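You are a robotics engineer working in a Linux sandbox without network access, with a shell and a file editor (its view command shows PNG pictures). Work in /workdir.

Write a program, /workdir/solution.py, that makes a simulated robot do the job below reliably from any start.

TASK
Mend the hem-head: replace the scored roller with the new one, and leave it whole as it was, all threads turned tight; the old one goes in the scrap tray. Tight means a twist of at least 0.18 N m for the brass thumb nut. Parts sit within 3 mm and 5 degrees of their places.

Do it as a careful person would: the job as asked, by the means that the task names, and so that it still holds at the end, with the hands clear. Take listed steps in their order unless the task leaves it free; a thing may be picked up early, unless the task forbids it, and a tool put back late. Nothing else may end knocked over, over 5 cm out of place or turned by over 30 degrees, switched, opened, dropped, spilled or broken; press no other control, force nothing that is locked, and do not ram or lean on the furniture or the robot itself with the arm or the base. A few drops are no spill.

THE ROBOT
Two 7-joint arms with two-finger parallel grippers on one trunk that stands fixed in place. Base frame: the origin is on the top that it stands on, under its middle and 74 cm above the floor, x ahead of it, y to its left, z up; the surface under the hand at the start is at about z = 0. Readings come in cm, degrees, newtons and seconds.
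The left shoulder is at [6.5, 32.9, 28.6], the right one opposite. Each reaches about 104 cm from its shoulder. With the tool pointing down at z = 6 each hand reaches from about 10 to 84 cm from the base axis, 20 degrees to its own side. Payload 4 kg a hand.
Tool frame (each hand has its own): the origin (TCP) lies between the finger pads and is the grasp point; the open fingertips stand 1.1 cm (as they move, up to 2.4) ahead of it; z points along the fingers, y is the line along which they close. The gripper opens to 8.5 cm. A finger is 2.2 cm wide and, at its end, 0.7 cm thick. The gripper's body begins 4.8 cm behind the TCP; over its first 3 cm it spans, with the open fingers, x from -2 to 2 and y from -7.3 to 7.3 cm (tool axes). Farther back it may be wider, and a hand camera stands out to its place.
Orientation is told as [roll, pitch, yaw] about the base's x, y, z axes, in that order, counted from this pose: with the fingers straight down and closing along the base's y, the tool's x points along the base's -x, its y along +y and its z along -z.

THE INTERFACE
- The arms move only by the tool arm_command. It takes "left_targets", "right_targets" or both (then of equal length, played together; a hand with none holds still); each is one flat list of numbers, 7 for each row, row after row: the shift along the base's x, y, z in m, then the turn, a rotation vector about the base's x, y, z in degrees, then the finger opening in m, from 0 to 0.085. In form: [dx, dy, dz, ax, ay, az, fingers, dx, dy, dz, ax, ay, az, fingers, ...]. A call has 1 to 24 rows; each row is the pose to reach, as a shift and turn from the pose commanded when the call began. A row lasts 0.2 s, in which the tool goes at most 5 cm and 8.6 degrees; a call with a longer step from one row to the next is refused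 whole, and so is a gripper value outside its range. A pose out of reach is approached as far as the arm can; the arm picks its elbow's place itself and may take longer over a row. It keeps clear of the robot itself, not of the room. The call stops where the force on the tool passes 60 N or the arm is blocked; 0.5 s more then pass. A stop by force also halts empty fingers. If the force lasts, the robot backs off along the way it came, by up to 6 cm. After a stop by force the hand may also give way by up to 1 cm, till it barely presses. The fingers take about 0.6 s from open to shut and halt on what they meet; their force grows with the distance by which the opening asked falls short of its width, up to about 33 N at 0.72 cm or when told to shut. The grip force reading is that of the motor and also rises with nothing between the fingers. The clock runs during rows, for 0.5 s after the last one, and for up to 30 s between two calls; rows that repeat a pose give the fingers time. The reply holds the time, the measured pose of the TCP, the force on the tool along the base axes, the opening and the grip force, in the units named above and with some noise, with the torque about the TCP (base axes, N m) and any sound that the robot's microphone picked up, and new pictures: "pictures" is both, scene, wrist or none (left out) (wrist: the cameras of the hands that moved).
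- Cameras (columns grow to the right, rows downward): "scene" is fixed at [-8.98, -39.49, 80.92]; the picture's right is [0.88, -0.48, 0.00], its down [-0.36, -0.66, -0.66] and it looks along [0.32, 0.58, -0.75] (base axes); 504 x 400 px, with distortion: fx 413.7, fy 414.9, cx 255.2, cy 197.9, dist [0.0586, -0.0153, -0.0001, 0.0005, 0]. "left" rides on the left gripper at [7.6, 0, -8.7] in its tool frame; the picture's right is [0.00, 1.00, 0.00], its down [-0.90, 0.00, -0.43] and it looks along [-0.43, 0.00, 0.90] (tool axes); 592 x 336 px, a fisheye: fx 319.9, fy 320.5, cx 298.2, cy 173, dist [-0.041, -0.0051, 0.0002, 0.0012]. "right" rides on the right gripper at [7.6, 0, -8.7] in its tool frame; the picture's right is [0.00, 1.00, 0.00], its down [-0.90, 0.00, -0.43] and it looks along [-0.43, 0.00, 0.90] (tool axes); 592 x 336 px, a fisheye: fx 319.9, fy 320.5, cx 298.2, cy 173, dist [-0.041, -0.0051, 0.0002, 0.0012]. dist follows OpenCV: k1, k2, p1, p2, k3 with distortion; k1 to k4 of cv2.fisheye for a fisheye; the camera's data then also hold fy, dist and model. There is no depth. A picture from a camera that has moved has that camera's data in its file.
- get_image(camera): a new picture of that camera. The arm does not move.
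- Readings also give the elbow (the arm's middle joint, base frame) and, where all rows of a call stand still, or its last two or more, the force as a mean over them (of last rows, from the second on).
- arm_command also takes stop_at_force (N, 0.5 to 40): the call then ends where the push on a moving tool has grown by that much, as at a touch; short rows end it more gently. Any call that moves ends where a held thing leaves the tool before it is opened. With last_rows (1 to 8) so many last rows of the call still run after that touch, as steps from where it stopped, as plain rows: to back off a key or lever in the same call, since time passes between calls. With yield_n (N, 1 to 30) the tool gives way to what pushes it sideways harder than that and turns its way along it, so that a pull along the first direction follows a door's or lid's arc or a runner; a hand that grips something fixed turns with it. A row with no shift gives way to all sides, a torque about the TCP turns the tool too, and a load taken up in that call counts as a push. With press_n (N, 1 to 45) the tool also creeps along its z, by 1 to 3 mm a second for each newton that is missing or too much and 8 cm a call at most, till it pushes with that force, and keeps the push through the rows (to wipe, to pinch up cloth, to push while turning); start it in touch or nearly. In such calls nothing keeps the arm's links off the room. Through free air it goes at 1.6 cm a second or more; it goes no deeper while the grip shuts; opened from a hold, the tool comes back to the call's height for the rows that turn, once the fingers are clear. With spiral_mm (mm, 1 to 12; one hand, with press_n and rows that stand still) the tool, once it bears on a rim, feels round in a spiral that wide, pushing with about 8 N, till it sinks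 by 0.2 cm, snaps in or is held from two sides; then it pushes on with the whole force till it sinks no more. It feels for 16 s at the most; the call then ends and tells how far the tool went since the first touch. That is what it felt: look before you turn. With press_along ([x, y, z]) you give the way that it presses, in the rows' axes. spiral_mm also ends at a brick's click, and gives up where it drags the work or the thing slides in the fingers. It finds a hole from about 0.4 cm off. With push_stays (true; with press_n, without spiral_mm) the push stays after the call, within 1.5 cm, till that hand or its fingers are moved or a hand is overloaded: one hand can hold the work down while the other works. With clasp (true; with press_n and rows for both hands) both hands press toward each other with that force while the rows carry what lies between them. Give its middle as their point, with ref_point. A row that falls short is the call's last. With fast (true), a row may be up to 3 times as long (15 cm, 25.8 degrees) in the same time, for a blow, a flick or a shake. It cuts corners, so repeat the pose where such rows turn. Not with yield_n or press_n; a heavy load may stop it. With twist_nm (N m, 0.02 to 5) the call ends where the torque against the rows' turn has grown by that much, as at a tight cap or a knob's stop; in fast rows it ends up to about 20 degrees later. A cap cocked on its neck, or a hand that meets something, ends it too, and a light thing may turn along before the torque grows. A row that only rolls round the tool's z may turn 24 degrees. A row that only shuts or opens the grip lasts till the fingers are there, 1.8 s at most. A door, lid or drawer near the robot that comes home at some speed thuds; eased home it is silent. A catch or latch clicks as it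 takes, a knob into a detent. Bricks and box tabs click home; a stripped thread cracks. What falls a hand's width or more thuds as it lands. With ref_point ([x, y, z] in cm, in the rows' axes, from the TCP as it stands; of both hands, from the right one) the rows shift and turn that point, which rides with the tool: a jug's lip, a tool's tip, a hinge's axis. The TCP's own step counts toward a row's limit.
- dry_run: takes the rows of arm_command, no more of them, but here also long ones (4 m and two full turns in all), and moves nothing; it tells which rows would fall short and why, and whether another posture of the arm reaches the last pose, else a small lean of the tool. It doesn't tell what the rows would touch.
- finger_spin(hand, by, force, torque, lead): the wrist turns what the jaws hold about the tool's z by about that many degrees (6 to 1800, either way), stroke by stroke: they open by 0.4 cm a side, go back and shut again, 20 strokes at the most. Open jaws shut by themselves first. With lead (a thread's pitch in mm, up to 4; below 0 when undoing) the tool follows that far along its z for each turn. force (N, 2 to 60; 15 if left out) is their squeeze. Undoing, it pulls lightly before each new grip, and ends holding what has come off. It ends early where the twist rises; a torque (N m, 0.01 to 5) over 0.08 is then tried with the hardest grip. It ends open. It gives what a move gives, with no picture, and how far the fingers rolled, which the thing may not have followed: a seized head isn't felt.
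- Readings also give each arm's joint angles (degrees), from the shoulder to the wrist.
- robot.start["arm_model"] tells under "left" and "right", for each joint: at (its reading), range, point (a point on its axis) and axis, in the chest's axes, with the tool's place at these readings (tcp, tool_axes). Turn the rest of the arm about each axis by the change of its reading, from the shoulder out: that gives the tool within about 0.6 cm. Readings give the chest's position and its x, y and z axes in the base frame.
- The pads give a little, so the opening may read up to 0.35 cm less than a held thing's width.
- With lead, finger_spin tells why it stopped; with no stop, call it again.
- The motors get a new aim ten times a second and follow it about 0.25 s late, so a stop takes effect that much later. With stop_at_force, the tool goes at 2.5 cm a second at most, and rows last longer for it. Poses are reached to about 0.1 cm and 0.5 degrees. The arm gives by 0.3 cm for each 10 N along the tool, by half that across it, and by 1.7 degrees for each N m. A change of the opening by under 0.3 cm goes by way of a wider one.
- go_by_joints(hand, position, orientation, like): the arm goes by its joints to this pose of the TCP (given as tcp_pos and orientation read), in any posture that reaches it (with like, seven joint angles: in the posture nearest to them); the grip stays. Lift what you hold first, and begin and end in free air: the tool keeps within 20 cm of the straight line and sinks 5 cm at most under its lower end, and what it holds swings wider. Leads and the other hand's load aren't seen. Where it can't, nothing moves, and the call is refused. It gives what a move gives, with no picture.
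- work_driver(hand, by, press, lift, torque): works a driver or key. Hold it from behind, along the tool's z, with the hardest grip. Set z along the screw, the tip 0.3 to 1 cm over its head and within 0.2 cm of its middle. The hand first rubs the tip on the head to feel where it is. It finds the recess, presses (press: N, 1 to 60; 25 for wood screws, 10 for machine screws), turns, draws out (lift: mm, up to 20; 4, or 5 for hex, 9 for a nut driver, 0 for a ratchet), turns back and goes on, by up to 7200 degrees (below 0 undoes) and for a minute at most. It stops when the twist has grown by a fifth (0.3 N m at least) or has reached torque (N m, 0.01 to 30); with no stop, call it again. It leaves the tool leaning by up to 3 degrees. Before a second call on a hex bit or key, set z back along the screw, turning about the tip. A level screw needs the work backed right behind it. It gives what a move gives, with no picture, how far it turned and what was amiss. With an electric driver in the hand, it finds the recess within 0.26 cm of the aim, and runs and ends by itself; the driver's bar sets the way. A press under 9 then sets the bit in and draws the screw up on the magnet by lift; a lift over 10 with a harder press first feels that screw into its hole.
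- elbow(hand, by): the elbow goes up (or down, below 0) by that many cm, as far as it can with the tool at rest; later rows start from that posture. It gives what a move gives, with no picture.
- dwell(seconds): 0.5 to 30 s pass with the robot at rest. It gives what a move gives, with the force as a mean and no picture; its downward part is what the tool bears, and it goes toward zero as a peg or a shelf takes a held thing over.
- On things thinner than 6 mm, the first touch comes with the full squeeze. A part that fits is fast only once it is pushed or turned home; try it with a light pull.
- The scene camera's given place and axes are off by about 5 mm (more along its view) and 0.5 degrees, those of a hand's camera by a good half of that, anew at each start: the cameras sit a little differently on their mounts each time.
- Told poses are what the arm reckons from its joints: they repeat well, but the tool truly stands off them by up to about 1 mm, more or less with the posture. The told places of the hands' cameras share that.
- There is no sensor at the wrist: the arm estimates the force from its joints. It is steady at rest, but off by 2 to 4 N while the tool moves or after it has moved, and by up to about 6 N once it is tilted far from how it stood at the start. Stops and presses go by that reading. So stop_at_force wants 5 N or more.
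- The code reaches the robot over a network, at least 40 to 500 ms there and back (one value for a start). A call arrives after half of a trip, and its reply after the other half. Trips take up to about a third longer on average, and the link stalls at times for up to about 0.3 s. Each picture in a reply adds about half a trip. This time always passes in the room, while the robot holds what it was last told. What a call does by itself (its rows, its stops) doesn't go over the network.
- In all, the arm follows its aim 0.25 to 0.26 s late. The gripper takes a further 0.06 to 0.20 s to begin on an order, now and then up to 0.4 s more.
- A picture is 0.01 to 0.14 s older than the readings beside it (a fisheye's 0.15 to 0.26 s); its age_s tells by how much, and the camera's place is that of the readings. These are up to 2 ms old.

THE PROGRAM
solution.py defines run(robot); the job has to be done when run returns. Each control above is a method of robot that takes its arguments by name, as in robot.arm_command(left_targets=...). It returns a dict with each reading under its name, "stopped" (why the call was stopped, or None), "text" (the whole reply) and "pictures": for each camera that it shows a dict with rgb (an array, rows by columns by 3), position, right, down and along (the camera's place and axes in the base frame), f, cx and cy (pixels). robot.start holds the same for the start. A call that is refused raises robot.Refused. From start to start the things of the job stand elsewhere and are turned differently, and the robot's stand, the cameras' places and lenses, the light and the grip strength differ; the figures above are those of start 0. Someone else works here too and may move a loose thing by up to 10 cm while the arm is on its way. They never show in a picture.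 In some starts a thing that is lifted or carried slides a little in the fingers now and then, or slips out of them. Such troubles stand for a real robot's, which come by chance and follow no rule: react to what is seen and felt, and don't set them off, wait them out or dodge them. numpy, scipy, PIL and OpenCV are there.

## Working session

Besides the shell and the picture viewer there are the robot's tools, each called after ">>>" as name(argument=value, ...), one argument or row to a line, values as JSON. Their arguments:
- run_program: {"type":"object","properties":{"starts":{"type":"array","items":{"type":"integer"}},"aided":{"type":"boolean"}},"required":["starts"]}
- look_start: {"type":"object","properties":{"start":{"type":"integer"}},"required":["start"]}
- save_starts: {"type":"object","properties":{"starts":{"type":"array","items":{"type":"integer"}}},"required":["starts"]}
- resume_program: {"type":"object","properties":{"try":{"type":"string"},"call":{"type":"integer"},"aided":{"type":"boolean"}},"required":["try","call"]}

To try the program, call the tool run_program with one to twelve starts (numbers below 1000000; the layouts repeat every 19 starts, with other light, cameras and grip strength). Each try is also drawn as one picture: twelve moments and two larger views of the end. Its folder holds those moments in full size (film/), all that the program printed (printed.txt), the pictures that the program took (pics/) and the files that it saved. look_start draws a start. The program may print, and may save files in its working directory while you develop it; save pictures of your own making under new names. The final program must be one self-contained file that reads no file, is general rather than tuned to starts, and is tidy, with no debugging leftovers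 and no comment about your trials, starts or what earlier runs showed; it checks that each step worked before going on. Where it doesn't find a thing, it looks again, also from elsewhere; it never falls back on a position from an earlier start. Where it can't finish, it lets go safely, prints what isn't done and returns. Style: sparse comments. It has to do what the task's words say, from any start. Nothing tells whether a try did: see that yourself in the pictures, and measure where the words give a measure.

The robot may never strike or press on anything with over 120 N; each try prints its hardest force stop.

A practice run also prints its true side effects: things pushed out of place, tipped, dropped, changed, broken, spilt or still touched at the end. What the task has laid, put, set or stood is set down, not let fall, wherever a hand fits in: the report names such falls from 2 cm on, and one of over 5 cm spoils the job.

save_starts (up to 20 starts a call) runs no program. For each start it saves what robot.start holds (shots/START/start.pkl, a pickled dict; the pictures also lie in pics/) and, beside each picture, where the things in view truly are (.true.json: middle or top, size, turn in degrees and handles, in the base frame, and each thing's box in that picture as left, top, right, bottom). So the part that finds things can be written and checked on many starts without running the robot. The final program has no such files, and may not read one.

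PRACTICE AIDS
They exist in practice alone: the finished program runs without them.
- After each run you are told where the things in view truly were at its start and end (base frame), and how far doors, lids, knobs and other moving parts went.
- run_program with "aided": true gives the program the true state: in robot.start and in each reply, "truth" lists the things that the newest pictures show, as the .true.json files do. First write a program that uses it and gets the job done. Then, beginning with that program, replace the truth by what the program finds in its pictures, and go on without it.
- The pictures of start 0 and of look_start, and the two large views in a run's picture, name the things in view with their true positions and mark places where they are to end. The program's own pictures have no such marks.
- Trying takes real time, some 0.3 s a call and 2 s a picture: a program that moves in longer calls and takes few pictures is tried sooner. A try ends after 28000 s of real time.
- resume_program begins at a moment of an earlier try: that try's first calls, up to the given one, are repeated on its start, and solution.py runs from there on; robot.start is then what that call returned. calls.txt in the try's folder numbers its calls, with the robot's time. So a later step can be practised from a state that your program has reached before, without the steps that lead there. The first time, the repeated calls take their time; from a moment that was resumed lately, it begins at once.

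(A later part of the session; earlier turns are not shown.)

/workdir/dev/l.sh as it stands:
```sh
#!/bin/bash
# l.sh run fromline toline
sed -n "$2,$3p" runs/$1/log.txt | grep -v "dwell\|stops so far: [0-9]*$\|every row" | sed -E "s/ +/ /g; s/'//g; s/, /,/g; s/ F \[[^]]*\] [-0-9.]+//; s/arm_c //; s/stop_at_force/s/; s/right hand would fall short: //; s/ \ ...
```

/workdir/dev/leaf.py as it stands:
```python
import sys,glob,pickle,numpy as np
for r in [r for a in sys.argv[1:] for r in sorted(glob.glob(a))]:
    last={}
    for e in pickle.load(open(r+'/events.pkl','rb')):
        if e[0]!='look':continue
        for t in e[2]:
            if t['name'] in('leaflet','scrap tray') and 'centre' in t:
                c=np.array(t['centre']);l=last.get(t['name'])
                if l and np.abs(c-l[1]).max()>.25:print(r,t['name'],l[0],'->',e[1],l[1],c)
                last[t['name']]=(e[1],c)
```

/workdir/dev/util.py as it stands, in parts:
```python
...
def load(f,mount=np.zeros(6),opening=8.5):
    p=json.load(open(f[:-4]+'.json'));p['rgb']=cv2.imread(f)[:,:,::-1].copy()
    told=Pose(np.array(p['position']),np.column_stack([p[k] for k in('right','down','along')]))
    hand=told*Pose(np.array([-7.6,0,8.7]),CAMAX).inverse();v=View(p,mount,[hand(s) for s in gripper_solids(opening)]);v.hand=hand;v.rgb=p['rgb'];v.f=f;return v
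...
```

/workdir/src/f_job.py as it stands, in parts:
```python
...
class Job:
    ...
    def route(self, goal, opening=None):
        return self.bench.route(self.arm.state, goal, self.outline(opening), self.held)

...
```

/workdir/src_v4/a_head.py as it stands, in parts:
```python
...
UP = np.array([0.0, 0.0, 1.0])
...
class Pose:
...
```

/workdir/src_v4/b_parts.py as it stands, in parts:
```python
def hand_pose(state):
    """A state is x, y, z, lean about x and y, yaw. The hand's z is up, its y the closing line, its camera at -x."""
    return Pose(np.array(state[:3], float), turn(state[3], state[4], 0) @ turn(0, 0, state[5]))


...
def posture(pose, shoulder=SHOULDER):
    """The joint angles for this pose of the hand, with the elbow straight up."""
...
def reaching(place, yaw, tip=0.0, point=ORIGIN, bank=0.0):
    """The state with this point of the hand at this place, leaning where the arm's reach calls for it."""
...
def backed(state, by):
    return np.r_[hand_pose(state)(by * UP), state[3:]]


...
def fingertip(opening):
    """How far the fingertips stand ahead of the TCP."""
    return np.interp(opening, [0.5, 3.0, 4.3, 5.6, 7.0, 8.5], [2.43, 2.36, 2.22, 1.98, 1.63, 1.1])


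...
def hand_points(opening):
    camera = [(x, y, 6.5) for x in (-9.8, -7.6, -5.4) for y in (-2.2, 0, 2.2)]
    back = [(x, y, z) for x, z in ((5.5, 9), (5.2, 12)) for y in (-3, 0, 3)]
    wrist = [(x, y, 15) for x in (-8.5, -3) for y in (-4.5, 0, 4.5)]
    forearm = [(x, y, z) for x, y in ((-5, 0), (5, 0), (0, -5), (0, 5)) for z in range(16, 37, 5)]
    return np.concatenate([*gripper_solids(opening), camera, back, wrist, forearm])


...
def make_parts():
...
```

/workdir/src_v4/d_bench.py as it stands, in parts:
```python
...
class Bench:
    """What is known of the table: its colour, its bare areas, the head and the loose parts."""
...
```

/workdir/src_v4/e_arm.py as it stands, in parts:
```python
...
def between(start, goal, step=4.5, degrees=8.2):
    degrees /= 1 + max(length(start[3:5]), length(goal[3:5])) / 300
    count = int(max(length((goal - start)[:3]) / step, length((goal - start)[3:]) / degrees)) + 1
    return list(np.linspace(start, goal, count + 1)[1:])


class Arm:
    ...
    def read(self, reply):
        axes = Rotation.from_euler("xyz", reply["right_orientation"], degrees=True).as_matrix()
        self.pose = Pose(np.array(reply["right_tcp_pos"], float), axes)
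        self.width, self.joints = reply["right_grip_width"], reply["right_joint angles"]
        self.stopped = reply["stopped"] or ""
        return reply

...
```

>>> run_program(
  starts=[1,2,3,5,6,8,9,10],
  aided=true,
)

```text
start 1: the program ran to its end; ended at 1099 s after 695 calls; force stops 0; side effects: head nut on the floor; picture: runs/041_start1/film.png
truly, at the start (base frame, cm): new roller middle [32.5, 15.6, 1.0], turned 160.0 degrees; bevelled pre-hem roller middle [19.0, 16.0, 9.0], turned -90.0 degrees; blue bearing bridge middle [19.0, 19.6, 10.6], turned -90.0 degrees; brass thumb nut middle [19.0, 16.0, 12.1], turned -90.0 degrees; brass thumb nut middle [19.0, 23.2, 12.1], turned -90.0 degrees; scored roller middle [19.0, 16.0, 5.9], turned -90.0 degrees; scrap tray top [11.0, -16.0, 0.4], turned -90.0 degrees; leaflet middle [52.2, 20.0, 13.3], turned -90.0 degrees
truly, at the end (base frame, cm): new roller middle [19.0, 16.0, 5.9], turned 145.0 degrees; bevelled pre-hem roller middle [19.0, 16.0, 9.0], turned 160.0 degrees; blue bearing bridge middle [19.0, 19.6, 10.6], turned -90.0 degrees; brass thumb nut middle [15.8, -72.1, -73.1], turned 176.0 degrees; brass thumb nut middle [19.1, 2.1, 0.9], turned -111.0 degrees; scored roller middle [11.0, -15.7, 1.4], turned -153.0 degrees; scrap tray top [11.0, -16.0, 0.4], turned -90.0 degrees; scrap tray middle [11.0, -16.0, 1.4], turned -90.0 degrees; leaflet middle [53.9, 20.2, 13.3], turned -92.0 degrees
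Trying again: dropped by the harness.
Trying again: dropped by the harness.
Trying again: dropped by the harness.
Trying again: the shaft nut was not found.
Trying again: the shaft nut was not found.
Trying again: the shaft nut was not found.
Trying again: the fingers do not get round the shaft nut.
Trying again: the fingers do not get round the shaft nut.
Trying again: the fingers do not get round the shaft nut.
Trying again: the fingers do not get round the shaft nut.
Stopped: the fingers do not get round the shaft nut. Not done: screw on the shaft nut, screw on the post nut, check the scrap tray.
calls 695 t 1098.8 cpu 133

start 2: the program ran to its end; ended at 1356 s after 735 calls; force stops 0; side effects: none; picture: runs/041_start2/film.png
truly, at the start (base frame, cm): new roller middle [24.1, -3.2, 1.0], turned -87.0 degrees; bevelled pre-hem roller middle [19.0, 16.0, 9.0], turned -90.0 degrees; blue bearing bridge middle [19.0, 19.6, 10.6], turned -90.0 degrees; brass thumb nut middle [19.0, 16.0, 12.1], turned -90.0 degrees; brass thumb nut middle [19.0, 23.2, 12.1], turned -90.0 degrees; scored roller middle [19.0, 16.0, 5.9], turned -90.0 degrees; scrap tray top [11.0, -16.0, 0.4], turned -90.0 degrees; leaflet middle [41.7, 25.1, 13.3], turned -104.0 degrees; scrap tray middle [11.0, -16.0, 1.4], turned -90.0 degrees
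truly, at the end (base frame, cm): new roller middle [19.0, 16.0, 5.9], turned -39.0 degrees; bevelled pre-hem roller middle [19.0, 16.0, 9.0], turned -15.0 degrees; blue bearing bridge middle [19.0, 19.6, 10.6], turned 90.0 degrees; brass thumb nut middle [19.0, 16.0, 12.1], turned 162.0 degrees; brass thumb nut middle [19.0, 23.2, 12.1], turned -151.0 degrees; scored roller middle [11.1, -15.9, 1.4], turned -86.0 degrees; scrap tray top [11.0, -16.0, 0.4], turned -90.0 degrees; scrap tray middle [11.0, -16.0, 1.4], turned -90.0 degrees; leaflet middle [44.5, 25.2, 13.3], turned -98.0 degrees
Trying again: dropped by the harness.
Trying again: dropped by the harness.
Trying again: dropped by the harness.
Trying again: a pose is out of reach.
Trying again: dropped by the harness.
Trying again: the part left the fingers.
Trying again: the part left the fingers.
calls 735 t 1355.6 cpu 131

start 3: the program ran to its end; ended at 1386 s after 656 calls; force stops 0; side effects: none; picture: runs/041_start3/film.png
truly, at the start (base frame, cm): new roller middle [29.6, -2.8, 1.0], turned -148.0 degrees; bevelled pre-hem roller middle [19.0, 16.0, 9.0], turned -90.0 degrees; blue bearing bridge middle [19.0, 19.6, 10.6], turned -90.0 degrees; brass thumb nut middle [19.0, 16.0, 12.1], turned -90.0 degrees; brass thumb nut middle [19.0, 23.2, 12.1], turned -90.0 degrees; scored roller middle [19.0, 16.0, 5.9], turned -90.0 degrees; scrap tray top [11.0, -16.0, 0.4], turned -90.0 degrees; leaflet middle [51.6, 9.9, 13.3], turned -91.0 degrees; scrap tray middle [11.0, -16.0, 1.4], turned -90.0 degrees
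truly, at the end (base frame, cm): new roller middle [19.0, 16.0, 5.9], turned -148.0 degrees; bevelled pre-hem roller middle [19.0, 16.0, 9.0], turned -95.0 degrees; blue bearing bridge middle [19.0, 19.6, 10.6], turned -90.0 degrees; brass thumb nut middle [19.0, 16.0, 12.1], turned -150.0 degrees; brass thumb nut middle [19.0, 23.2, 12.1], turned -133.0 degrees; scored roller middle [10.9, -16.0, 1.4], turned -80.0 degrees; scrap tray top [11.0, -16.0, 0.4], turned -90.0 degrees; leaflet middle [52.7, 9.7, 13.3], turned -93.0 degrees; scrap tray middle [11.0, -16.0, 1.4], turned -90.0 degrees
Trying again: dropped by the harness.
Trying again: dropped by the harness.
Trying again: dropped by the harness.
calls 656 t 1385.4 cpu 96

start 5: the program ran to its end; ended at 1310 s after 740 calls; force stops 0; side effects: none; picture: runs/041_start5/film.png
truly, at the start (base frame, cm): new roller middle [10.7, -1.6, 1.0], turned -69.0 degrees; bevelled pre-hem roller middle [19.0, 16.0, 9.0], turned -90.0 degrees; blue bearing bridge middle [19.0, 19.6, 10.6], turned -90.0 degrees; brass thumb nut middle [19.0, 16.0, 12.1], turned -90.0 degrees; brass thumb nut middle [19.0, 23.2, 12.1], turned -90.0 degrees; scored roller middle [19.0, 16.0, 5.9], turned -90.0 degrees; scrap tray top [11.0, -16.0, 0.4], turned -90.0 degrees; leaflet middle [50.6, 11.0, 13.3], turned -87.0 degrees
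truly, at the end (base frame, cm): new roller middle [19.0, 16.0, 5.9], turned -73.0 degrees; bevelled pre-hem roller middle [19.0, 16.0, 9.0], turned -11.0 degrees; blue bearing bridge middle [19.0, 19.7, 10.6], turned -90.0 degrees; brass thumb nut middle [19.0, 16.0, 12.1], turned -78.0 degrees; brass thumb nut middle [19.0, 23.2, 12.1], turned -33.0 degrees; scored roller middle [11.5, -13.9, 1.4], turned -153.0 degrees; scrap tray top [11.0, -16.0, 0.4], turned -90.0 degrees; leaflet middle [50.6, 11.0, 13.3], turned -87.0 degrees; scrap tray middle [11.0, -16.0, 1.4], turned -90.0 degrees
Trying again: dropped by the harness.
Trying again: dropped by the harness.
Trying again: dropped by the harness.
Trying again: dropped by the harness.
Trying again: dropped by the harness.
calls 740 t 1310.2 cpu 153

start 6: the program ran to its end; ended at 454 s after 280 calls; force stops 0; side effects: head nut on the floor; picture: runs/041_start6/film.png
truly, at the start (base frame, cm): new roller middle [28.2, 1.8, 1.0], turned -43.0 degrees; bevelled pre-hem roller middle [19.0, 16.0, 9.0], turned -90.0 degrees; blue bearing bridge middle [19.0, 19.6, 10.6], turned -90.0 degrees; brass thumb nut middle [19.0, 16.0, 12.1], turned -90.0 degrees; brass thumb nut middle [19.0, 23.2, 12.1], turned -90.0 degrees; scored roller middle [19.0, 16.0, 5.9], turned -90.0 degrees; scrap tray top [11.0, -16.0, 0.4], turned -90.0 degrees; leaflet middle [44.3, 6.4, 13.3], turned -87.0 degrees
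truly, at the end (base frame, cm): new roller middle [28.2, 1.8, 1.0], turned -43.0 degrees; bevelled pre-hem roller middle [19.0, 16.0, 9.0], turned -90.0 degrees; blue bearing bridge middle [19.0, 19.6, 10.6], turned -90.0 degrees; brass thumb nut middle [19.0, 16.0, 12.1], turned -90.0 degrees; brass thumb nut middle [-328.7, 92.1, -72.5], turned -20.0 degrees; scored roller middle [19.0, 16.0, 5.9], turned -90.0 degrees; scrap tray top [11.0, -16.0, 0.4], turned -90.0 degrees; leaflet middle [44.3, 6.4, 13.3], turned -87.0 degrees; scrap tray middle [11.0, -16.0, 1.4], turned -90.0 degrees
Trying again: dropped by the harness.
Trying again: the fingers do not get round the post nut.
Trying again: the fingers do not get round the post nut.
Trying again: the fingers do not get round the post nut.
Trying again: the fingers do not get round the post nut.
Trying again: the fingers do not get round the post nut.
Trying again: the fingers do not get round the post nut.
Trying again: the fingers do not get round the post nut.
Stopped: the fingers do not get round the post nut. Not done: take off the post nut, take off the shaft nut, take off the bridge, take off the bevelled roller, take off the spacer, scrap the scored roller, fit the new roller, fit the spacer, fit the bevelled roller, fit the bridge, screw on the shaft nut, screw on the post nut, check the scrap tray.
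calls 280 t 454.2 cpu 90

start 8: the program ran to its end; ended at 1582 s after 906 calls; force stops 0; side effects: none; picture: runs/041_start8/film.png
truly, at the start (base frame, cm): new roller middle [26.5, 2.3, 1.0], turned 51.0 degrees; bevelled pre-hem roller middle [19.0, 16.0, 9.0], turned -90.0 degrees; blue bearing bridge middle [19.0, 19.6, 10.6], turned -90.0 degrees; brass thumb nut middle [19.0, 16.0, 12.1], turned -90.0 degrees; brass thumb nut middle [19.0, 23.2, 12.1], turned -90.0 degrees; scored roller middle [19.0, 16.0, 5.9], turned -90.0 degrees; scrap tray top [11.0, -16.0, 0.4], turned -90.0 degrees; leaflet middle [45.8, 17.8, 13.3], turned -100.0 degrees; scrap tray middle [11.0, -16.0, 1.4], turned -90.0 degrees
truly, at the end (base frame, cm): new roller middle [19.0, 16.0, 5.9], turned 21.0 degrees; bevelled pre-hem roller middle [19.0, 16.0, 9.0], turned -99.0 degrees; blue bearing bridge middle [19.0, 19.7, 10.6], turned -91.0 degrees; brass thumb nut middle [19.0, 16.0, 12.1], turned -156.0 degrees; brass thumb nut middle [19.0, 23.2, 12.1], turned -128.0 degrees; scored roller middle [11.2, -15.9, 1.4], turned -63.0 degrees; scrap tray top [11.0, -16.0, 0.4], turned -90.0 degrees; scrap tray middle [11.0, -16.0, 1.4], turned -90.0 degrees; leaflet middle [45.8, 17.8, 13.3], turned -100.0 degrees
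Trying again: the part left the fingers.
Trying again: the part left the fingers.
Trying again: a move was refused: row 1 steps farther than a row can; nothing moved.
Trying again: dropped by the harness.
Trying again: the fingers do not get round the bridge.
Trying again: dropped by the harness.
Trying again: the fingers do not get round the spacer.
Trying again: dropped by the harness.
Trying again: dropped by the harness.
Trying again: the part left the fingers.
calls 906 t 1582.2 cpu 156

start 9: the program ran to its end; ended at 1923 s after 849 calls; force stops 0; side effects: none; picture: runs/041_start9/film.png
truly, at the start (base frame, cm): new roller middle [19.1, 1.3, 1.0], turned 78.0 degrees; bevelled pre-hem roller middle [19.0, 16.0, 9.0], turned -90.0 degrees; blue bearing bridge middle [19.0, 19.6, 10.6], turned -90.0 degrees; brass thumb nut middle [19.0, 16.0, 12.1], turned -90.0 degrees; brass thumb nut middle [19.0, 23.2, 12.1], turned -90.0 degrees; scored roller middle [19.0, 16.0, 5.9], turned -90.0 degrees; scrap tray top [11.0, -16.0, 0.4], turned -90.0 degrees; leaflet middle [42.3, 25.7, 13.3], turned -96.0 degrees; scrap tray middle [11.0, -16.0, 1.4], turned -90.0 degrees
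truly, at the end (base frame, cm): new roller middle [19.0, 16.0, 5.9], turned 83.0 degrees; bevelled pre-hem roller middle [19.0, 16.0, 9.0], turned -131.0 degrees; blue bearing bridge middle [19.1, 19.6, 10.6], turned -90.0 degrees; brass thumb nut middle [19.0, 16.0, 12.1], turned -74.0 degrees; brass thumb nut middle [19.0, 23.2, 12.1], turned 67.0 degrees; scored roller middle [10.9, -16.1, 1.4], turned -81.0 degrees; scrap tray top [11.0, -16.0, 0.4], turned -90.0 degrees; scrap tray middle [11.0, -16.0, 1.4], turned -90.0 degrees; leaflet middle [42.3, 25.7, 13.3], turned -96.0 degrees
Trying again: dropped by the harness.
Trying again: the part left the fingers.
Trying again: the part left the fingers.
Trying again: dropped by the harness.
Trying again: dropped by the harness.
Trying again: dropped by the harness.
Trying again: the shaft nut does not get tight.
calls 849 t 1922.5 cpu 180

start 10: the program ran to its end; ended at 1404 s after 701 calls; force stops 0; side effects: none; picture: runs/041_start10/film.png
truly, at the start (base frame, cm): new roller middle [31.2, 19.8, 1.0], turned -107.0 degrees; bevelled pre-hem roller middle [19.0, 16.0, 9.0], turned -90.0 degrees; blue bearing bridge middle [19.0, 19.6, 10.6], turned -90.0 degrees; brass thumb nut middle [19.0, 16.0, 12.1], turned -90.0 degrees; brass thumb nut middle [19.0, 23.2, 12.1], turned -90.0 degrees; scored roller middle [19.0, 16.0, 5.9], turned -90.0 degrees; scrap tray top [11.0, -16.0, 0.4], turned -90.0 degrees; leaflet middle [48.0, 22.8, 13.3], turned -91.0 degrees; scrap tray middle [11.0, -16.0, 1.4], turned -90.0 degrees
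truly, at the end (base frame, cm): new roller middle [19.0, 16.0, 5.9], turned 118.0 degrees; bevelled pre-hem roller middle [19.0, 16.0, 9.0], turned 16.0 degrees; blue bearing bridge middle [19.0, 19.6, 10.6], turned 90.0 degrees; brass thumb nut middle [19.0, 16.0, 12.1], turned -128.0 degrees; brass thumb nut middle [19.0, 23.2, 12.1], turned -86.0 degrees; scored roller middle [10.8, -15.9, 1.4], turned -156.0 degrees; scrap tray top [11.0, -16.0, 0.4], turned -90.0 degrees; scrap tray middle [11.0, -16.0, 1.4], turned -90.0 degrees; leaflet middle [48.0, 22.8, 13.3], turned -91.0 degrees
Trying again: dropped by the harness.
Trying again: dropped by the harness.
Trying again: dropped by the harness.
Trying again: a pose is out of reach.
Trying again: dropped by the harness.
calls 701 t 1404.3 cpu 104
```

```bash
cd /workdir; python3 dev/leaf.py 'runs/041_*' | cut -c1-140 | head -20; for s in 1 2 3; do echo "# $s"; grep -n "== DROP\|== drag" runs/041_start$s/log.txt | cut -c1-130; done; echo; grep -n "fallen" runs/041_start6/log.txt | head -12 | cut -c1-120; grep -n "fallen.*shaft" runs/041_start1/log.txt | awk '$6>0.35' | head -12 | cut -c1-120
```

```text
runs/041_start1 leaflet 323 -> 385 [52.2 20.  13.3] [53.9 20.2 13.3]
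runs/041_start2 leaflet 498 -> 504 [41.8 25.1 13.3] [42.1 25.1 13.3]
runs/041_start2 leaflet 504 -> 516 [42.1 25.1 13.3] [44.5 25.2 13.3]
runs/041_start3 leaflet 284 -> 290 [51.7  9.9 13.3] [52.7  9.7 13.3]
# 1
232:== DROP scored roller [  18.95   16.02   16.91    0.      0.   -150.  ] call 225 t 0
346:== DROP bevelled roller [  26.27   11.56   17.5    18.34  -23.9  -142.5 ] call 325 t 0
495:== DROP shaft nut [  23.52    8.81   16.76    5.64   -9.76 -150.  ] call 464 t 0
# 2
150:== DROP shaft nut [  44.    -28.      5.82  -58.86  -45.99 -232.  ] call 151 t 0
217:== DROP bridge [ 19.09  19.6   16.43   0.     0.   -89.94] call 214 t 0
278:== DROP bevelled roller [  34.77   -0.99   32.21   13.74  -45.88 -163.33] call 272 t 0
340:== DROP spacer [  18.23   10.3    17.95   31.02  -48.01 -147.14] call 329 t 0
395:== DROP new roller [  22.73    2.27   16.75   -0.01    0.02 -182.14] call 373 t 0
# 3
153:== DROP shaft nut [  23.8    13.03   16.66   -0.      0.   -152.  ] call 153 t 0
216:== DROP bridge [ 21.08  18.91  16.51   0.01  -0.01 -97.19] call 212 t 0
353:== DROP spacer [  44.    -28.      5.48  -56.96  -44.5  -232.  ] call 348 t 0

103:  fallen 104 post nut 0.24 [19.45 15.27 13.12] T 6 err [ 0.45 -0.73  1.02] true [19.0, 16.0, 12.1] tilt 0 yaw -90.0
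139:  fallen 142 post nut 0.18 [18.   23.18  2.5 ] T 46 err [-1.    7.18 -9.6 ] true [19.0, 16.0, 12.1] tilt 0 yaw -90.0
149:  fallen 154 post nut 0.21 [18.89 19.5   2.5 ] T 46 err [-0.11  3.5  -9.6 ] true [19.0, 16.0, 12.1] tilt 0 yaw -90.0
172:  fallen 180 post nut 0.57 [20.27 37.93  9.72] T 101 err [ 1.27 21.93 -2.38] true [19.0, 16.0, 12.1] tilt 0 yaw -90.
182:  fallen 192 post nut 0.53 [20.17 37.77  9.41] T 107 err [ 1.17 21.77 -2.69] true [19.0, 16.0, 12.1] tilt 0 yaw -90.
674:  fallen 643 shaft nut 0.38 [20.31 38.4   2.7 ] T 90 err [ 1.21 36.3   1.8 ] true [19.1, 2.1, 0.9] tilt 0 yaw -111.0
684:  fallen 655 shaft nut 0.46 [20.37 39.09  8.56] T 75 err [ 1.27 36.99  7.66] true [19.1, 2.1, 0.9] tilt 0 yaw -111.0
```

```bash
cd /workdir && grep -n "^==" runs/041_start8/log.txt | head -16; grep -n "^==" runs/041_start9/log.txt | tail -14
```

```text
3:== survey call 2 t 5.7
27:== lay_aside post nut call 32 t 48.4
93:== lay_aside shaft nut call 96 t 194.5
149:== recover call 149 t 326.1
152:== search shaft nut call 151 t 327.2
213:== lay_aside shaft nut call 217 t 416.0
226:== recover call 226 t 436.4
229:== search shaft nut call 228 t 437.6
253:== lay_aside shaft nut call 255 t 473.9
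273:== search shaft nut call 272 t 511.0
299:== lay_aside bridge call 301 t 553.0
302:== recover call 303 t 563.5
306:== lay_aside bridge call 305 t 564.7
322:== DROP bridge [  22.42   11.79   17.9    13.61   -3.32 -103.7 ] call 313 t 0
331:== recover call 317 t 580.4
335:== search bridge call 319 t 581.6
520:== search new roller call 502 t 1065.8
544:== refit new roller call 529 t 1111.9
563:== refit spacer call 545 t 1142.7
587:== refit bevelled roller call 565 t 1177.8
611:== refit bridge call 585 t 1211.9
635:== refit shaft nut call 605 t 1246.0
659:== fasten shaft nut call 625 t 1276.5
729:== recover call 694 t 1478.7
732:== fasten shaft nut call 696 t 1480.0
804:== refit post nut call 764 t 1708.0
829:== fasten post nut call 785 t 1738.5
889:== review scored roller call 841 t 1906.5
898:== scrap scored roller call 848 t 1917.4
899:== retire call 848 t 1917.4
```

```bash
cd /workdir && W=170 dev/l.sh 041_start9 640 672; echo ...; W=170 dev/l.sh 041_start9 722 745; echo ...; W=170 dev/l.sh 041_start9 790 804
```

```text
 find 609 shaft nut 0.81 [32.12 -7.88 0. ] [ 0. 0. -155.1] err [0.02 0.02 0. ] true [32.1,-7.9,0.9] tilt 0 yaw -53.0
 . choose [ 32.12 -7.88 2.71 0. 0. -165. ] (array([3.5]),array([4.47]))
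 . 611 1255.8 [32.14,-7.91,5.55] [0.0,0.0,-164.9] w 4.52 0.0 j [50,31,9,122,-10,28,-19] 
 . 612 {s: 8} 1258.2 [32.17,-7.89,2.68] [0.0,0.0,-164.9] w 4.52 0.1 j [49,36,7,123,-11,22,-18] 
 confirm 614 0.74 [32.07 -7.87 0. ] [ 0. 0. -155.1] err [-0.03 0.03 0. ] true [32.1,-7.9,0.9] tilt 0 yaw -53.0
 . 615 1261.8 [32.17,-7.87,2.68] [0.0,0.0,-164.9] w 2.96 35.9 j [49,36,7,123,-11,22,-18] 
 . 616 1265.6 [19.08,16.04,16.56] [0.1,0.0,-150.0] w 2.96 36.4 j [78,34,5,86,-3,60,-42] 
 regard 618 0.8 [ 0.02 0.03 -2.63] [0.1 0.5 0. ] err [ 0. -0.02 0.05] true [19.1,16.0,14.8] tilt 0 yaw -38.0
 . 619 1268.8 [19.05,15.96,15.56] [-0.1,-0.5,-150.0] w 2.96 36.0 j [77,35,4,87,-3,59,-42] 
 . 620 {s: 6} 1270.0 [19.05,16.03,15.05] [0.0,-0.5,-150.0] w 2.96 35.7 j [77,35,4,87,-3,58,-42] 
 . 621 {s: 6} 1272.3 [19.06,16.05,14.63] [-0.1,-0.4,-150.0] w 2.96 35.8 j [77,36,4,88,-3,57,-42] STOP
 lower gap 0.08
 . 622 1273.9 [19.06,16.05,14.63] [-0.1,-0.4,-150.0] w 4.44 0.1 j [77,36,4,88,-3,57,-42] 
 . 623 1275.0 [19.03,15.99,17.42] [-0.1,-0.4,-150.0] w 4.44 0.1 j [77,34,4,86,-3,61,-42] 
 confirm 625 0.75 [19. 15.97 11.92] [ 0. 0. -150.] err [ 0. -0.03 0.02] true [19.0,16.0,12.8] tilt 0 yaw -39.0
== fasten shaft nut call 625 t 1276.5
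 . 626 1278.8 [19.04,16.01,17.41] [0.1,0.1,-150.0] w 4.44 0.0 j [78,34,4,86,-3,61,-43] 
 . 627 {s: 8} 1281.1 [18.99,15.97,14.61] [0.1,0.0,-150.0] w 4.44 0.0 j [78,35,4,88,-3,57,-43] 
 confirm 629 0.78 [18.99 15.96 11.92] [ 0. 0. -150.] err [-0.01 -0.04 0.02] true [19.0,16.0,12.8] tilt 0 yaw -39.0
 . 630 1285.2 [18.99,16.01,14.65] [0.0,0.1,-150.0] w 2.96 35.7 j [78,35,4,88,-3,57,-43] 
 . 631 1287.4 [19.02,15.93,14.65] [0.2,-0.1,-95.1] w 3.92 0.1 j [53,42,-38,87,28,62,-13] 
 . 632 {press_n: 4,twist_nm: 0.3} 1292.4 [18.94,16.03,14.64] [-0.2,-0.2,155.0] w 2.96 36.4 j [70,36,-9,88,6,57,-105] 
 . 633 {s: 6} 1294.1 [18.94,16.03,14.64] [-0.1,-0.2,155.0] w 2.96 35.4 j [70,36,-9,88,6,57,-105] 
 . 634 1295.3 [18.94,16.03,14.64] [-0.1,-0.1,155.0] w 2.96 35.9 j [70,36,-9,88,6,57,-105] 
 . 635 1299.2 [19.0,15.97,14.34] [0.1,0.0,-94.7] w 3.89 0.0 j [44,49,-57,87,43,68,-24] 
 . 636 {twist_nm: 0.25} 1302.3 [18.98,16.0,14.36] [-0.1,-0.2,154.8] w 2.96 35.6 j [92,37,28,89,-20,59,-84] 
 . 637 1305.3 [19.09,15.96,14.35] [0.0,0.0,-94.9] w 3.97 0.1 j [44,49,-57,87,43,68,-24] 
 . 638 {twist_nm: 0.25} 1308.4 [18.96,16.03,14.32] [-0.2,-0.2,155.0] w 2.87 36.1 j [92,37,28,89,-20,58,-84] 
...
 . 688 {twist_nm: 0.25} 1459.8 [18.94,16.02,13.68] [-0.1,0.0,155.5] w 2.87 35.8 j [92,38,28,89,-20,58,-83] 
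 . 689 1462.9 [19.05,15.95,13.73] [0.1,0.0,-94.9] w 3.92 0.1 j [45,49,-56,87,43,67,-24] 
 . 690 {twist_nm: 0.25} 1466.4 [19.07,15.97,13.71] [0.0,0.1,155.3] w 2.87 35.9 j [92,38,29,89,-20,58,-83] 
 . 691 1469.3 [19.07,15.99,13.69] [0.2,0.0,-95.0] w 3.92 0.0 j [45,49,-56,87,43,67,-24] 
 . 692 {twist_nm: 0.25} 1472.1 [18.97,16.01,13.66] [0.0,-0.2,155.3] w 2.87 35.9 j [92,38,29,89,-21,58,-82] 
 . 693 1475.2 [19.04,15.99,13.75] [0.2,0.0,-95.0] w 3.92 0.0 j [45,49,-56,87,43,67,-24] 
 . 694 {twist_nm: 0.25} 1478.7 [18.99,16.0,13.7] [0.0,-0.1,155.4] w 2.87 36.0 j [92,38,28,89,-20,58,-83] 
== recover call 694 t 1478.7
 . 695 1480.0 [19.01,15.91,13.69] [0.0,-0.1,154.8] w 4.41 0.1 j [92,38,28,90,-20,58,-83] 
== fasten shaft nut call 696 t 1480.0
 . 697 1483.2 [19.03,16.01,16.47] [0.1,0.0,-149.9] w 4.52 0.0 j [84,34,14,87,-9,60,-38] 
 . 698 {s: 8} 1485.7 [19.0,15.95,13.73] [0.2,0.0,-149.9] w 4.52 0.0 j [84,36,15,89,-10,56,-36] 
 confirm 700 0.76 [18.98 15.97 11.2 ] [ 0. -0. 90.1] err [-0.02 -0.03 0. ] true [19.0,16.0,12.1] tilt 0 yaw -69.0
 . 701 1489.6 [18.99,16.01,13.78] [0.1,0.0,-149.9] w 2.96 35.6 j [84,36,15,89,-10,56,-36] 
 . 702 1492.0 [19.03,15.99,13.68] [0.1,0.2,-94.8] w 3.92 0.1 j [58,40,-28,88,21,58,-7] 
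 . 703 {press_n: 4,twist_nm: 0.3} 1498.0 [19.02,15.99,13.54] [-0.1,-0.2,155.0] w 2.87 35.8 j [76,36,1,89,-1,55,-99] 
 . 704 {s: 6} 1500.9 [19.02,15.99,13.54] [0.0,-0.1,155.0] w 2.87 35.7 j [76,36,1,89,-1,55,-99] STOP
 . 705 1502.2 [19.02,15.99,13.54] [0.0,-0.1,155.0] w 2.87 35.9 j [76,36,1,89,-1,55,-99] 
 . 706 1506.0 [19.04,16.01,13.73] [0.2,0.0,-95.0] w 3.89 0.0 j [39,61,-77,87,60,80,-35] 
 . 707 {twist_nm: 0.25} 1510.1 [19.05,15.98,13.67] [0.0,-0.2,155.0] w 2.87 36.0 j [77,36,3,89,-3,55,-98] 
 . 708 1513.1 [19.0,15.97,13.82] [0.2,0.0,-95.0] w 3.92 0.1 j [39,61,-77,87,60,80,-35] 
 . 709 {twist_nm: 0.25} 1517.1 [19.03,15.99,13.75] [-0.1,-0.3,155.1] w 2.87 35.7 j [77,36,4,89,-3,55,-97] 
...
 . 754 1668.7 [19.07,15.98,13.74] [0.3,0.0,-95.0] w 3.92 0.0 j [40,60,-75,87,59,79,-34] 
 . 755 {twist_nm: 0.25} 1672.0 [19.08,15.97,13.65] [-0.2,-0.1,154.6] w 2.93 35.6 j [79,36,6,89,-5,55,-96] 
 . 756 1674.9 [19.04,15.98,13.71] [0.1,-0.1,-94.8] w 3.92 0.1 j [40,60,-75,87,58,79,-34] 
 . 757 {twist_nm: 0.25} 1677.2 [18.94,15.98,13.57] [-0.1,0.1,-152.4] w 2.93 36.4 j [55,41,-34,88,26,59,-68] STOP
 ! 757 stopped in row 5 (right hand): the torque grew by the amount asked; the commanded pose is now the measured one
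 . 758 1679.2 [18.88,15.97,13.53] [0.0,0.0,-149.6] w 4.52 0.1 j [54,41,-35,88,26,59,-66] 
 . 759 finge {by: 40,lead: 1.25,force: 30,torque: 0.25} 1691.0 [18.88,15.96,13.53] [-0.1,0.0,-151.7] w 4.41 0.0 j [55,41,-34,88,26,59,-68] STOP
 ! 759 fingers rolled: 2.0 | strokes: 2 | stopped: the twist at the wrist rose to the torque asked for
 . 760 1692.5 [19.0,15.98,13.94] [-0.1,0.1,-149.9] w 4.52 0.0 j [54,41,-35,88,26,59,-66] 
 . 761 finge {by: 40,lead: 1.25,force: 30,torque: 0.36} 1704.8 [19.0,16.03,13.91] [-0.1,0.1,-154.0] w 4.32 0.1 j [56,41,-33,88,24,59,-69] STOP
 ! 761 fingers rolled: 1.0 | strokes: 2 | stopped: the twist at the wrist rose to the torque asked for
 tight 763 True [19.02 15.97 11.25] [ 0. -0. 90.1] err [ 0.02 -0.03 0.05] true [19.0,16.0,12.1] tilt 0 yaw -74.0
 . 764 1708.0 [18.99,16.01,16.71] [-0.2,0.2,-154.0] w 4.32 0.1 j [55,38,-34,86,23,63,-68] 
== refit post nut call 764 t 1708.0
```

```bash
cd /workdir && W=170 dev/l.sh 041_start8 140 152;  echo ...; dev/l.sh 041_start8 152 299 | grep -v "^ \." ; W=170 dev/l.sh 041_start8 290 310
```

```text
 . 143 318.2 [19.06,16.02,14.59] [-0.2,-0.2,-94.7] w 2.89 35.4 j [59,39,-26,87,18,59,-5] 
 . 144 {s: 6} 319.6 [19.09,16.11,14.97] [-0.2,-0.1,-95.1] w 2.89 35.4 j [59,38,-26,86,18,60,-5] 
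 . 145 320.7 [19.04,16.05,14.6] [-0.2,-0.3,-95.2] w 2.89 35.3 j [60,39,-26,87,18,59,-5] 
 . 146 {s: 10} 321.9 [19.02,16.14,15.55] [-0.2,-0.2,-95.1] w 2.89 35.6 j [59,38,-26,86,18,60,-4] 
 . 147 323.7 [19.05,16.15,15.58] [0.2,0.0,-149.9] w 2.89 35.8 j [86,36,17,87,-11,59,-36] 
 . choose [ 19.98 -5.02 2.68 -0.19 0.23 -140. ] (array([2.5]),array([6.]))
 . 149 326.1 [19.59,4.48,11.1] [0.2,-0.6,-144.6] w 0.0 29.3 j [80,28,14,112,-10,42,-24] STOP
 ! 149 heard: thud | stopped in row 7 (right hand): the held thing left the tool; the commanded pose is now the measured one
== recover call 149 t 326.1
 . 150 327.2 [19.59,4.75,11.26] [-0.1,-0.3,-144.8] w 1.48 0.0 j [80,28,14,112,-10,42,-25] 
== search shaft nut call 151 t 327.2
...
== search shaft nut call 151 t 327.2
 fallen 165 shaft nut 0.0 [19.03 16.08 12.1 ] T 0 err [ 1.63 14.18 11.2 ] true [17.4,1.9,0.9] tilt 0 yaw -107.0
   (3 dry)
 find 190 shaft nut 0.77 [ 60.29 -37.92 0. ] [0. 0. 0.] err [-0.41 0.28 0. ] true [60.7,-38.2,0.9] tilt 180 yaw -17.0
 find 190 shaft nut 0.0
 find 190 shaft nut 0.59 [ 9.28 58.02 0. ] [0. 0. 0.] err [-8.12 56.12 0. ] true [17.4,1.9,0.9] tilt 0 yaw -107.0
 find 190 shaft nut 0.49 [11.32 53.04 0. ] [0. 0. 0.] err [-6.08 51.14 0. ] true [17.4,1.9,0.9] tilt 0 yaw -107.0
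 find 190 shaft nut 0.0
 fallen 205 shaft nut 0.72 [ 60.78 -38.24 0.9 ] T 180 err [ 0.08 -0.04 0. ] true [60.7,-38.2,0.9] tilt 180 yaw -17.0
 fallen 217 shaft nut 0.71 [ 60.79 -38.26 0.9 ] T 180 err [ 0.09 -0.06 0. ] true [60.7,-38.2,0.9] tilt 180 yaw -17.0
== lay_aside shaft nut call 217 t 416.0
 choose [ 60.22 -37.69 2.86 -28.19 -28.38 -44.8 ] (array([0.5]),array([3.5]))
 confirm 223 0.63 [ 60.98 -38.46 1.8 ] [-180. 0. -179.8] err [ 0.28 -0.26 0. ] true [60.7,-38.2,0.9] tilt 180 yaw -17.0
 choose [ 36.05 -20.97 2.63 -66.16 -30.85 -245. ] (array([9.12]),array([2.12]))
 ! 226 stopped in row 7 (right hand): the held thing left the tool; the commanded pose is now the measured one
== recover call 226 t 436.4
== search shaft nut call 228 t 437.6
 fallen 242 shaft nut 0.73 [ 61.21 -37.41 0.9 ] T 180 err [ 0.01 -0.01 0. ] true [61.2,-37.4,0.9] tilt 180 yaw -18.0
 fallen 255 shaft nut 0.72 [ 61.22 -37.42 0.9 ] T 180 err [ 0.02 -0.02 0. ] true [61.2,-37.4,0.9] tilt 180 yaw -18.0
== lay_aside shaft nut call 255 t 473.9
 choose [ 60.51 -37.02 2.86 -19.91 -34.69 -29.86] (array([0.5]),array([5.]))
 confirm 261 0.66 [ 61.49 -37.6 1.8 ] [180. 0. 0.1] err [ 0.29 -0.2 0. ] true [61.2,-37.4,0.9] tilt 180 yaw -18.0
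 choose [ 27.15 -11.78 2.63 24.97 68.6 -20. ] (array([5.]),array([3.16]))
 lower gap -0.10
== search shaft nut call 272 t 511.0
 fallen 288 shaft nut 0.72 [ 26.05 -10.6 1.3 ] T 46 err [ 0.05 -0. 0.1 ] true [26.0,-10.6,1.2] tilt 46 yaw 170.0
 fallen 301 shaft nut 0.71 [ 26.04 -10.64 1.3 ] T 46 err [ 0.04 -0.04 0.1 ] true [26.0,-10.6,1.2] tilt 46 yaw 170.0
== lay_aside bridge call 301 t 553.0
 . 291 elbow {by: 20} 541.9 [26.1,-10.59,11.95] [-0.1,-0.1,115.2] w 8.52 0.1 j [62,17,17,129,-9,35,-103] 
 . 295 546.9 [26.08,-10.59,11.93] [0.2,0.1,-159.9] w 8.48 0.1 j [44,17,-4,128,3,34,-31] 
 . 299 551.8 [26.09,-10.63,11.97] [0.0,0.1,-75.0] w 8.52 0.1 j [26,19,-27,128,15,36,41] 
 fallen 301 shaft nut 0.71 [ 26.04 -10.64 1.3 ] T 46 err [ 0.04 -0.04 0.1 ] true [26.0,-10.6,1.2] tilt 46 yaw 170.0
== lay_aside bridge call 301 t 553.0
 . 302 563.5 [19.29,14.04,13.3] [-0.5,-10.4,-89.1] w 4.52 0.1 j [65,43,-19,80,15,70,4] STOP
 ! 302 stops so far: 1 | stopped in row 13 (right hand): the arm was blocked (hand on something outside); the commanded pose is now the measured one
== recover call 303 t 563.5
 . 304 564.7 [19.42,13.86,13.17] [-0.5,-10.4,-89.3] w 6.01 0.1 j [64,43,-19,81,15,70,4] 
== lay_aside bridge call 305 t 564.7
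 . 306 566.3 [19.13,19.66,14.67] [-0.4,-0.1,-89.7] w 4.52 0.1 j [64,42,-21,79,15,62,3] 
 . 307 {s: 8} 568.0 [19.12,19.64,12.49] [-0.4,0.0,-89.7] w 4.52 0.0 j [64,43,-20,80,15,59,3] 
```

```bash
cd /workdir && sed -n 296,303p runs/041_start8/log.txt | cut -c1-260; grep -n "^30[1-4]\b" runs/041_start8/calls.txt | cut -c1-900; sed -n 1,3p runs/041_start8/calls.txt | cut -c1-200; sed -n 700,729p runs/041_start9/log.txt | grep twist | sed -E 's/ j \[.*//' | cut -c1-170
```

```text
      . 299 arm_c  551.8 [26.09, -10.63, 11.97] [0.0, 0.1, -75.0] F [-2.0, -0.7, 0.2] 0.03 w 8.52 0.1 j [26, 19, -27, 128, 15, 36, 41] 
      . 300 dwell {'seconds': 0.5} 553.0 [26.09, -10.62, 11.98] [0.0, 0.1, -75.0] F [-1.9, -0.8, 0.2] 0.0 w 8.52 0.1 j [26, 19, -27, 128, 15, 36, 41] 
  fallen 301 shaft nut 0.71 [ 26.04 -10.64   1.3 ] T 46 err [ 0.04 -0.04  0.1 ] true [26.0, -10.6, 1.2] tilt 46 yaw 170.0
== lay_aside bridge call 301 t 553.0
      . 302 arm_c  563.5 [19.29, 14.04, 13.3] [-0.5, -10.4, -89.1] F [-0.8, 1.2, 0.7] 0.07 w 4.52 0.1 j [65, 43, -19, 80, 15, 70, 4] STOP
    ! 302 stops so far: 1 | stopped in row 13 (right hand): the arm was blocked (hand on something outside); the commanded pose is now the measured one
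== recover call 303 t 563.5
      . 304 arm_c  564.7 [19.42, 13.86, 13.17] [-0.5, -10.4, -89.3] F [-0.1, 1.5, 0.5] -0.08 w 6.01 0.1 j [64, 43, -19, 81, 15, 70, 4] 
301:301 553.1 s get_image
302:302 563.5 s arm_command
303:303 564.7 s arm_command
304:304 564.9 s dry_run
1 2.6 s arm_command
2 5.7 s go_by_joints
3 7.3 s arm_command
      . 666 arm_c {'twist_nm': 0.25} 1392.5 [18.98, 16.02, 13.74] [-0.2, -0.4, 154.9] F [0.0, 3.3, 0.2] -0.25 w 2.96 36.1
      . 668 arm_c {'twist_nm': 0.25} 1398.4 [18.96, 16.03, 13.69] [-0.1, -0.2, 154.8] F [-0.7, 2.3, -0.2] -0.39 w 2.87 36.0
      . 670 arm_c {'twist_nm': 0.25} 1404.1 [18.95, 16.04, 13.69] [-0.2, 0.0, 154.9] F [-1.8, 2.4, 1.2] -0.25 w 2.96 36.1
      . 672 arm_c {'twist_nm': 0.25} 1409.8 [18.94, 16.02, 13.68] [0.2, -0.2, 155.3] F [0.7, 2.2, 1.2] -0.01 w 2.96 36.0
      . 674 arm_c {'twist_nm': 0.25} 1415.5 [18.92, 16.02, 13.67] [0.0, 0.0, 155.5] F [0.1, 2.0, 0.1] 0.06 w 2.93 35.7
      . 676 arm_c {'twist_nm': 0.25} 1421.8 [19.03, 15.98, 13.66] [0.0, 0.1, 155.7] F [1.9, 0.2, 0.0] 0.0 w 2.93 35.9
      . 678 arm_c {'twist_nm': 0.25} 1427.6 [18.94, 16.03, 13.71] [-0.1, -0.3, 155.6] F [-0.3, 2.8, 0.7] -0.05 w 2.93 35.9
      . 680 arm_c {'twist_nm': 0.25} 1434.5 [19.05, 15.98, 13.68] [-0.1, 0.0, 155.7] F [1.3, 0.7, 0.2] 0.14 w 2.93 36.2
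      . 682 arm_c {'twist_nm': 0.25} 1441.0 [18.92, 16.03, 13.69] [-0.1, -0.1, 155.6] F [-0.6, 3.5, -0.3] -0.09 w 2.93 35.6
      . 684 arm_c {'twist_nm': 0.25} 1447.2 [18.93, 16.02, 13.67] [0.1, -0.2, 155.7] F [-0.7, 1.9, 0.9] 0.05 w 2.93 36.4
      . 686 arm_c {'twist_nm': 0.25} 1453.8 [18.95, 16.03, 13.69] [0.0, -0.1, 155.5] F [-1.0, 1.7, 1.1] 0.03 w 2.93 35.7
      . 688 arm_c {'twist_nm': 0.25} 1459.8 [18.94, 16.02, 13.68] [-0.1, 0.0, 155.5] F [-0.7, 3.2, 0.7] -0.09 w 2.87 35.8
      . 690 arm_c {'twist_nm': 0.25} 1466.4 [19.07, 15.97, 13.71] [0.0, 0.1, 155.3] F [1.6, 2.0, 0.0] -0.17 w 2.87 35.9
      . 692 arm_c {'twist_nm': 0.25} 1472.1 [18.97, 16.01, 13.66] [0.0, -0.2, 155.3] F [-0.7, 2.6, -0.3] -0.2 w 2.87 35.9
      . 694 arm_c {'twist_nm': 0.25} 1478.7 [18.99, 16.0, 13.7] [0.0, -0.1, 155.4] F [1.1, -0.5, 0.4] -0.02 w 2.87 36.0
```

```bash
cd /workdir && grep -l "was blocked" runs/0[2-4]*/log.txt | while read f; do echo $f $(grep -c "was blocked" $f) $(grep "was blocked" $f | head -1 | cut -c1-130); done
```

```text
runs/020_start6/log.txt 15 ! 732 the right wrist leant on something, up to 59 N | hardest press of base, trunk or arm so far: 44 N | stops so far: 1 | st
runs/024_start14/log.txt 1 ! 467 the right forearm leant on something, up to 29 N | stops so far: 1 | stopped in row 1 (right hand): the arm was blocked
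runs/024_start4/log.txt 1 ! 499 the right wrist leant on something, up to 18 N | stops so far: 1 | stopped in row 12 (right hand): the arm was blocked;
runs/030_start14/log.txt 1 ! 183 the right wrist leant on something, up to 36 N | stops so far: 1 | stopped in row 8 (right hand): the arm was blocked (h
runs/035_start12/log.txt 63 ! 523 stops so far: 4, the hardest at 60 N | stopped in row 21 (right hand): the arm was blocked (hand on something outside);
runs/035_start4/log.txt 2 ! 90 stops so far: 1 | stopped in row 7 (left hand): the arm was blocked (arm near the other arm); the commanded pose is now t
runs/041_start8/log.txt 1 ! 302 stops so far: 1 | stopped in row 13 (right hand): the arm was blocked (hand on something outside); the commanded pose is
```

```bash
cd /workdir && cat > /tmp/r.py <<'P'
import pickle,glob,numpy as np
exec(''.join(open(f).read() for f in sorted(glob.glob('src/[a-y]_*.py'))))
np.set_printoptions(precision=2,suppress=True,linewidth=160)
s=[e[3] for e in pickle.load(open('runs/041_start8/events.pkl','rb')) if e[0]=='step' and e[1]==301][-1]
parts=make_parts(); b=Bench(parts)
for p in parts:
    p.pose = s['poses'][p.name] and Pose(*s['poses'][p.name]); p.home = s['homes'][p.name] and Pose(*s['homes'][p.name])
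b.head = Pose(*s['head']); b.bare = np.unpackbits(s['bare'])[:b.bare.size].reshape(b.bare.shape) > 0; b.leaflet = s['leaflet'].astype(float)
br=parts[5]
g=backed(reaching(br.pose((br.grip+fingertip(br.width))*UP),-90),2.2)
way=b.route(s['state'],g,hand_points(8.5))
rows=[x for a,c in zip([s['state'],*way],way) for x in between(a,c)]
for i,r in enumerate(rows): print(i+1,r,posture(hand_pose(r)).round())
P
python3 /tmp/r.py; ls runs/041_start8/film
```

```text
1 [ 26.06 -10.61  11.99   0.02   0.01 -75.  ] [ 48.  17.   0. 129.  -0.  34.  57.]
2 [ 25.42  -7.86  11.99   0.02   0.01 -76.36] [ 52.  19.   0. 126.  -0.  36.  51.]
3 [ 24.78  -5.11  11.99   0.02   0.01 -77.73] [ 56.  20.   0. 123.  -0.  37.  46.]
4 [ 24.14  -2.35  11.99   0.02   0.   -79.09] [ 59.  22.   0. 119.  -0.  39.  42.]
5 [ 23.5    0.4   11.99   0.02   0.   -80.45] [ 62.  24.   0. 115.  -0.  40.  37.]
6 [ 22.86   3.15  11.99   0.01   0.   -81.82] [ 65.  27.   0. 111.  -0.  42.  33.]
7 [ 22.22   5.9   11.99   0.01   0.   -83.18] [ 67.  29.   0. 107.  -0.  44.  29.]
8 [ 21.58   8.65  11.99   0.01   0.   -84.55] [ 69.  31.   0. 103.  -0.  46.  26.]
9 [ 20.94  11.4   12.5    0.01   0.   -85.91] [71. 33.  0. 97. -0. 50. 23.]
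10 [ 20.3   14.15  12.5    0.     0.   -87.27] [73. 36.  0. 92. -0. 52. 20.]
11 [ 19.66  16.9   12.5    0.     0.   -88.64] [75. 38.  0. 87. -0. 55. 17.]
12 [ 19.02  19.66  12.5    0.     0.   -90.  ] [76. 41.  0. 81. -0. 58. 14.]
13 [ 19.02  19.66  14.78   0.     0.   -90.  ] [76. 40.  0. 80. -0. 61. 14.]
00_0s.png
01_54s.png
02_101s.png
03_148s.png
04_233s.png
05_363s.png
06_568s.png
07_749s.png
08_925s.png
09_1088s.png
10_1342s.png
11_1582s.png
```

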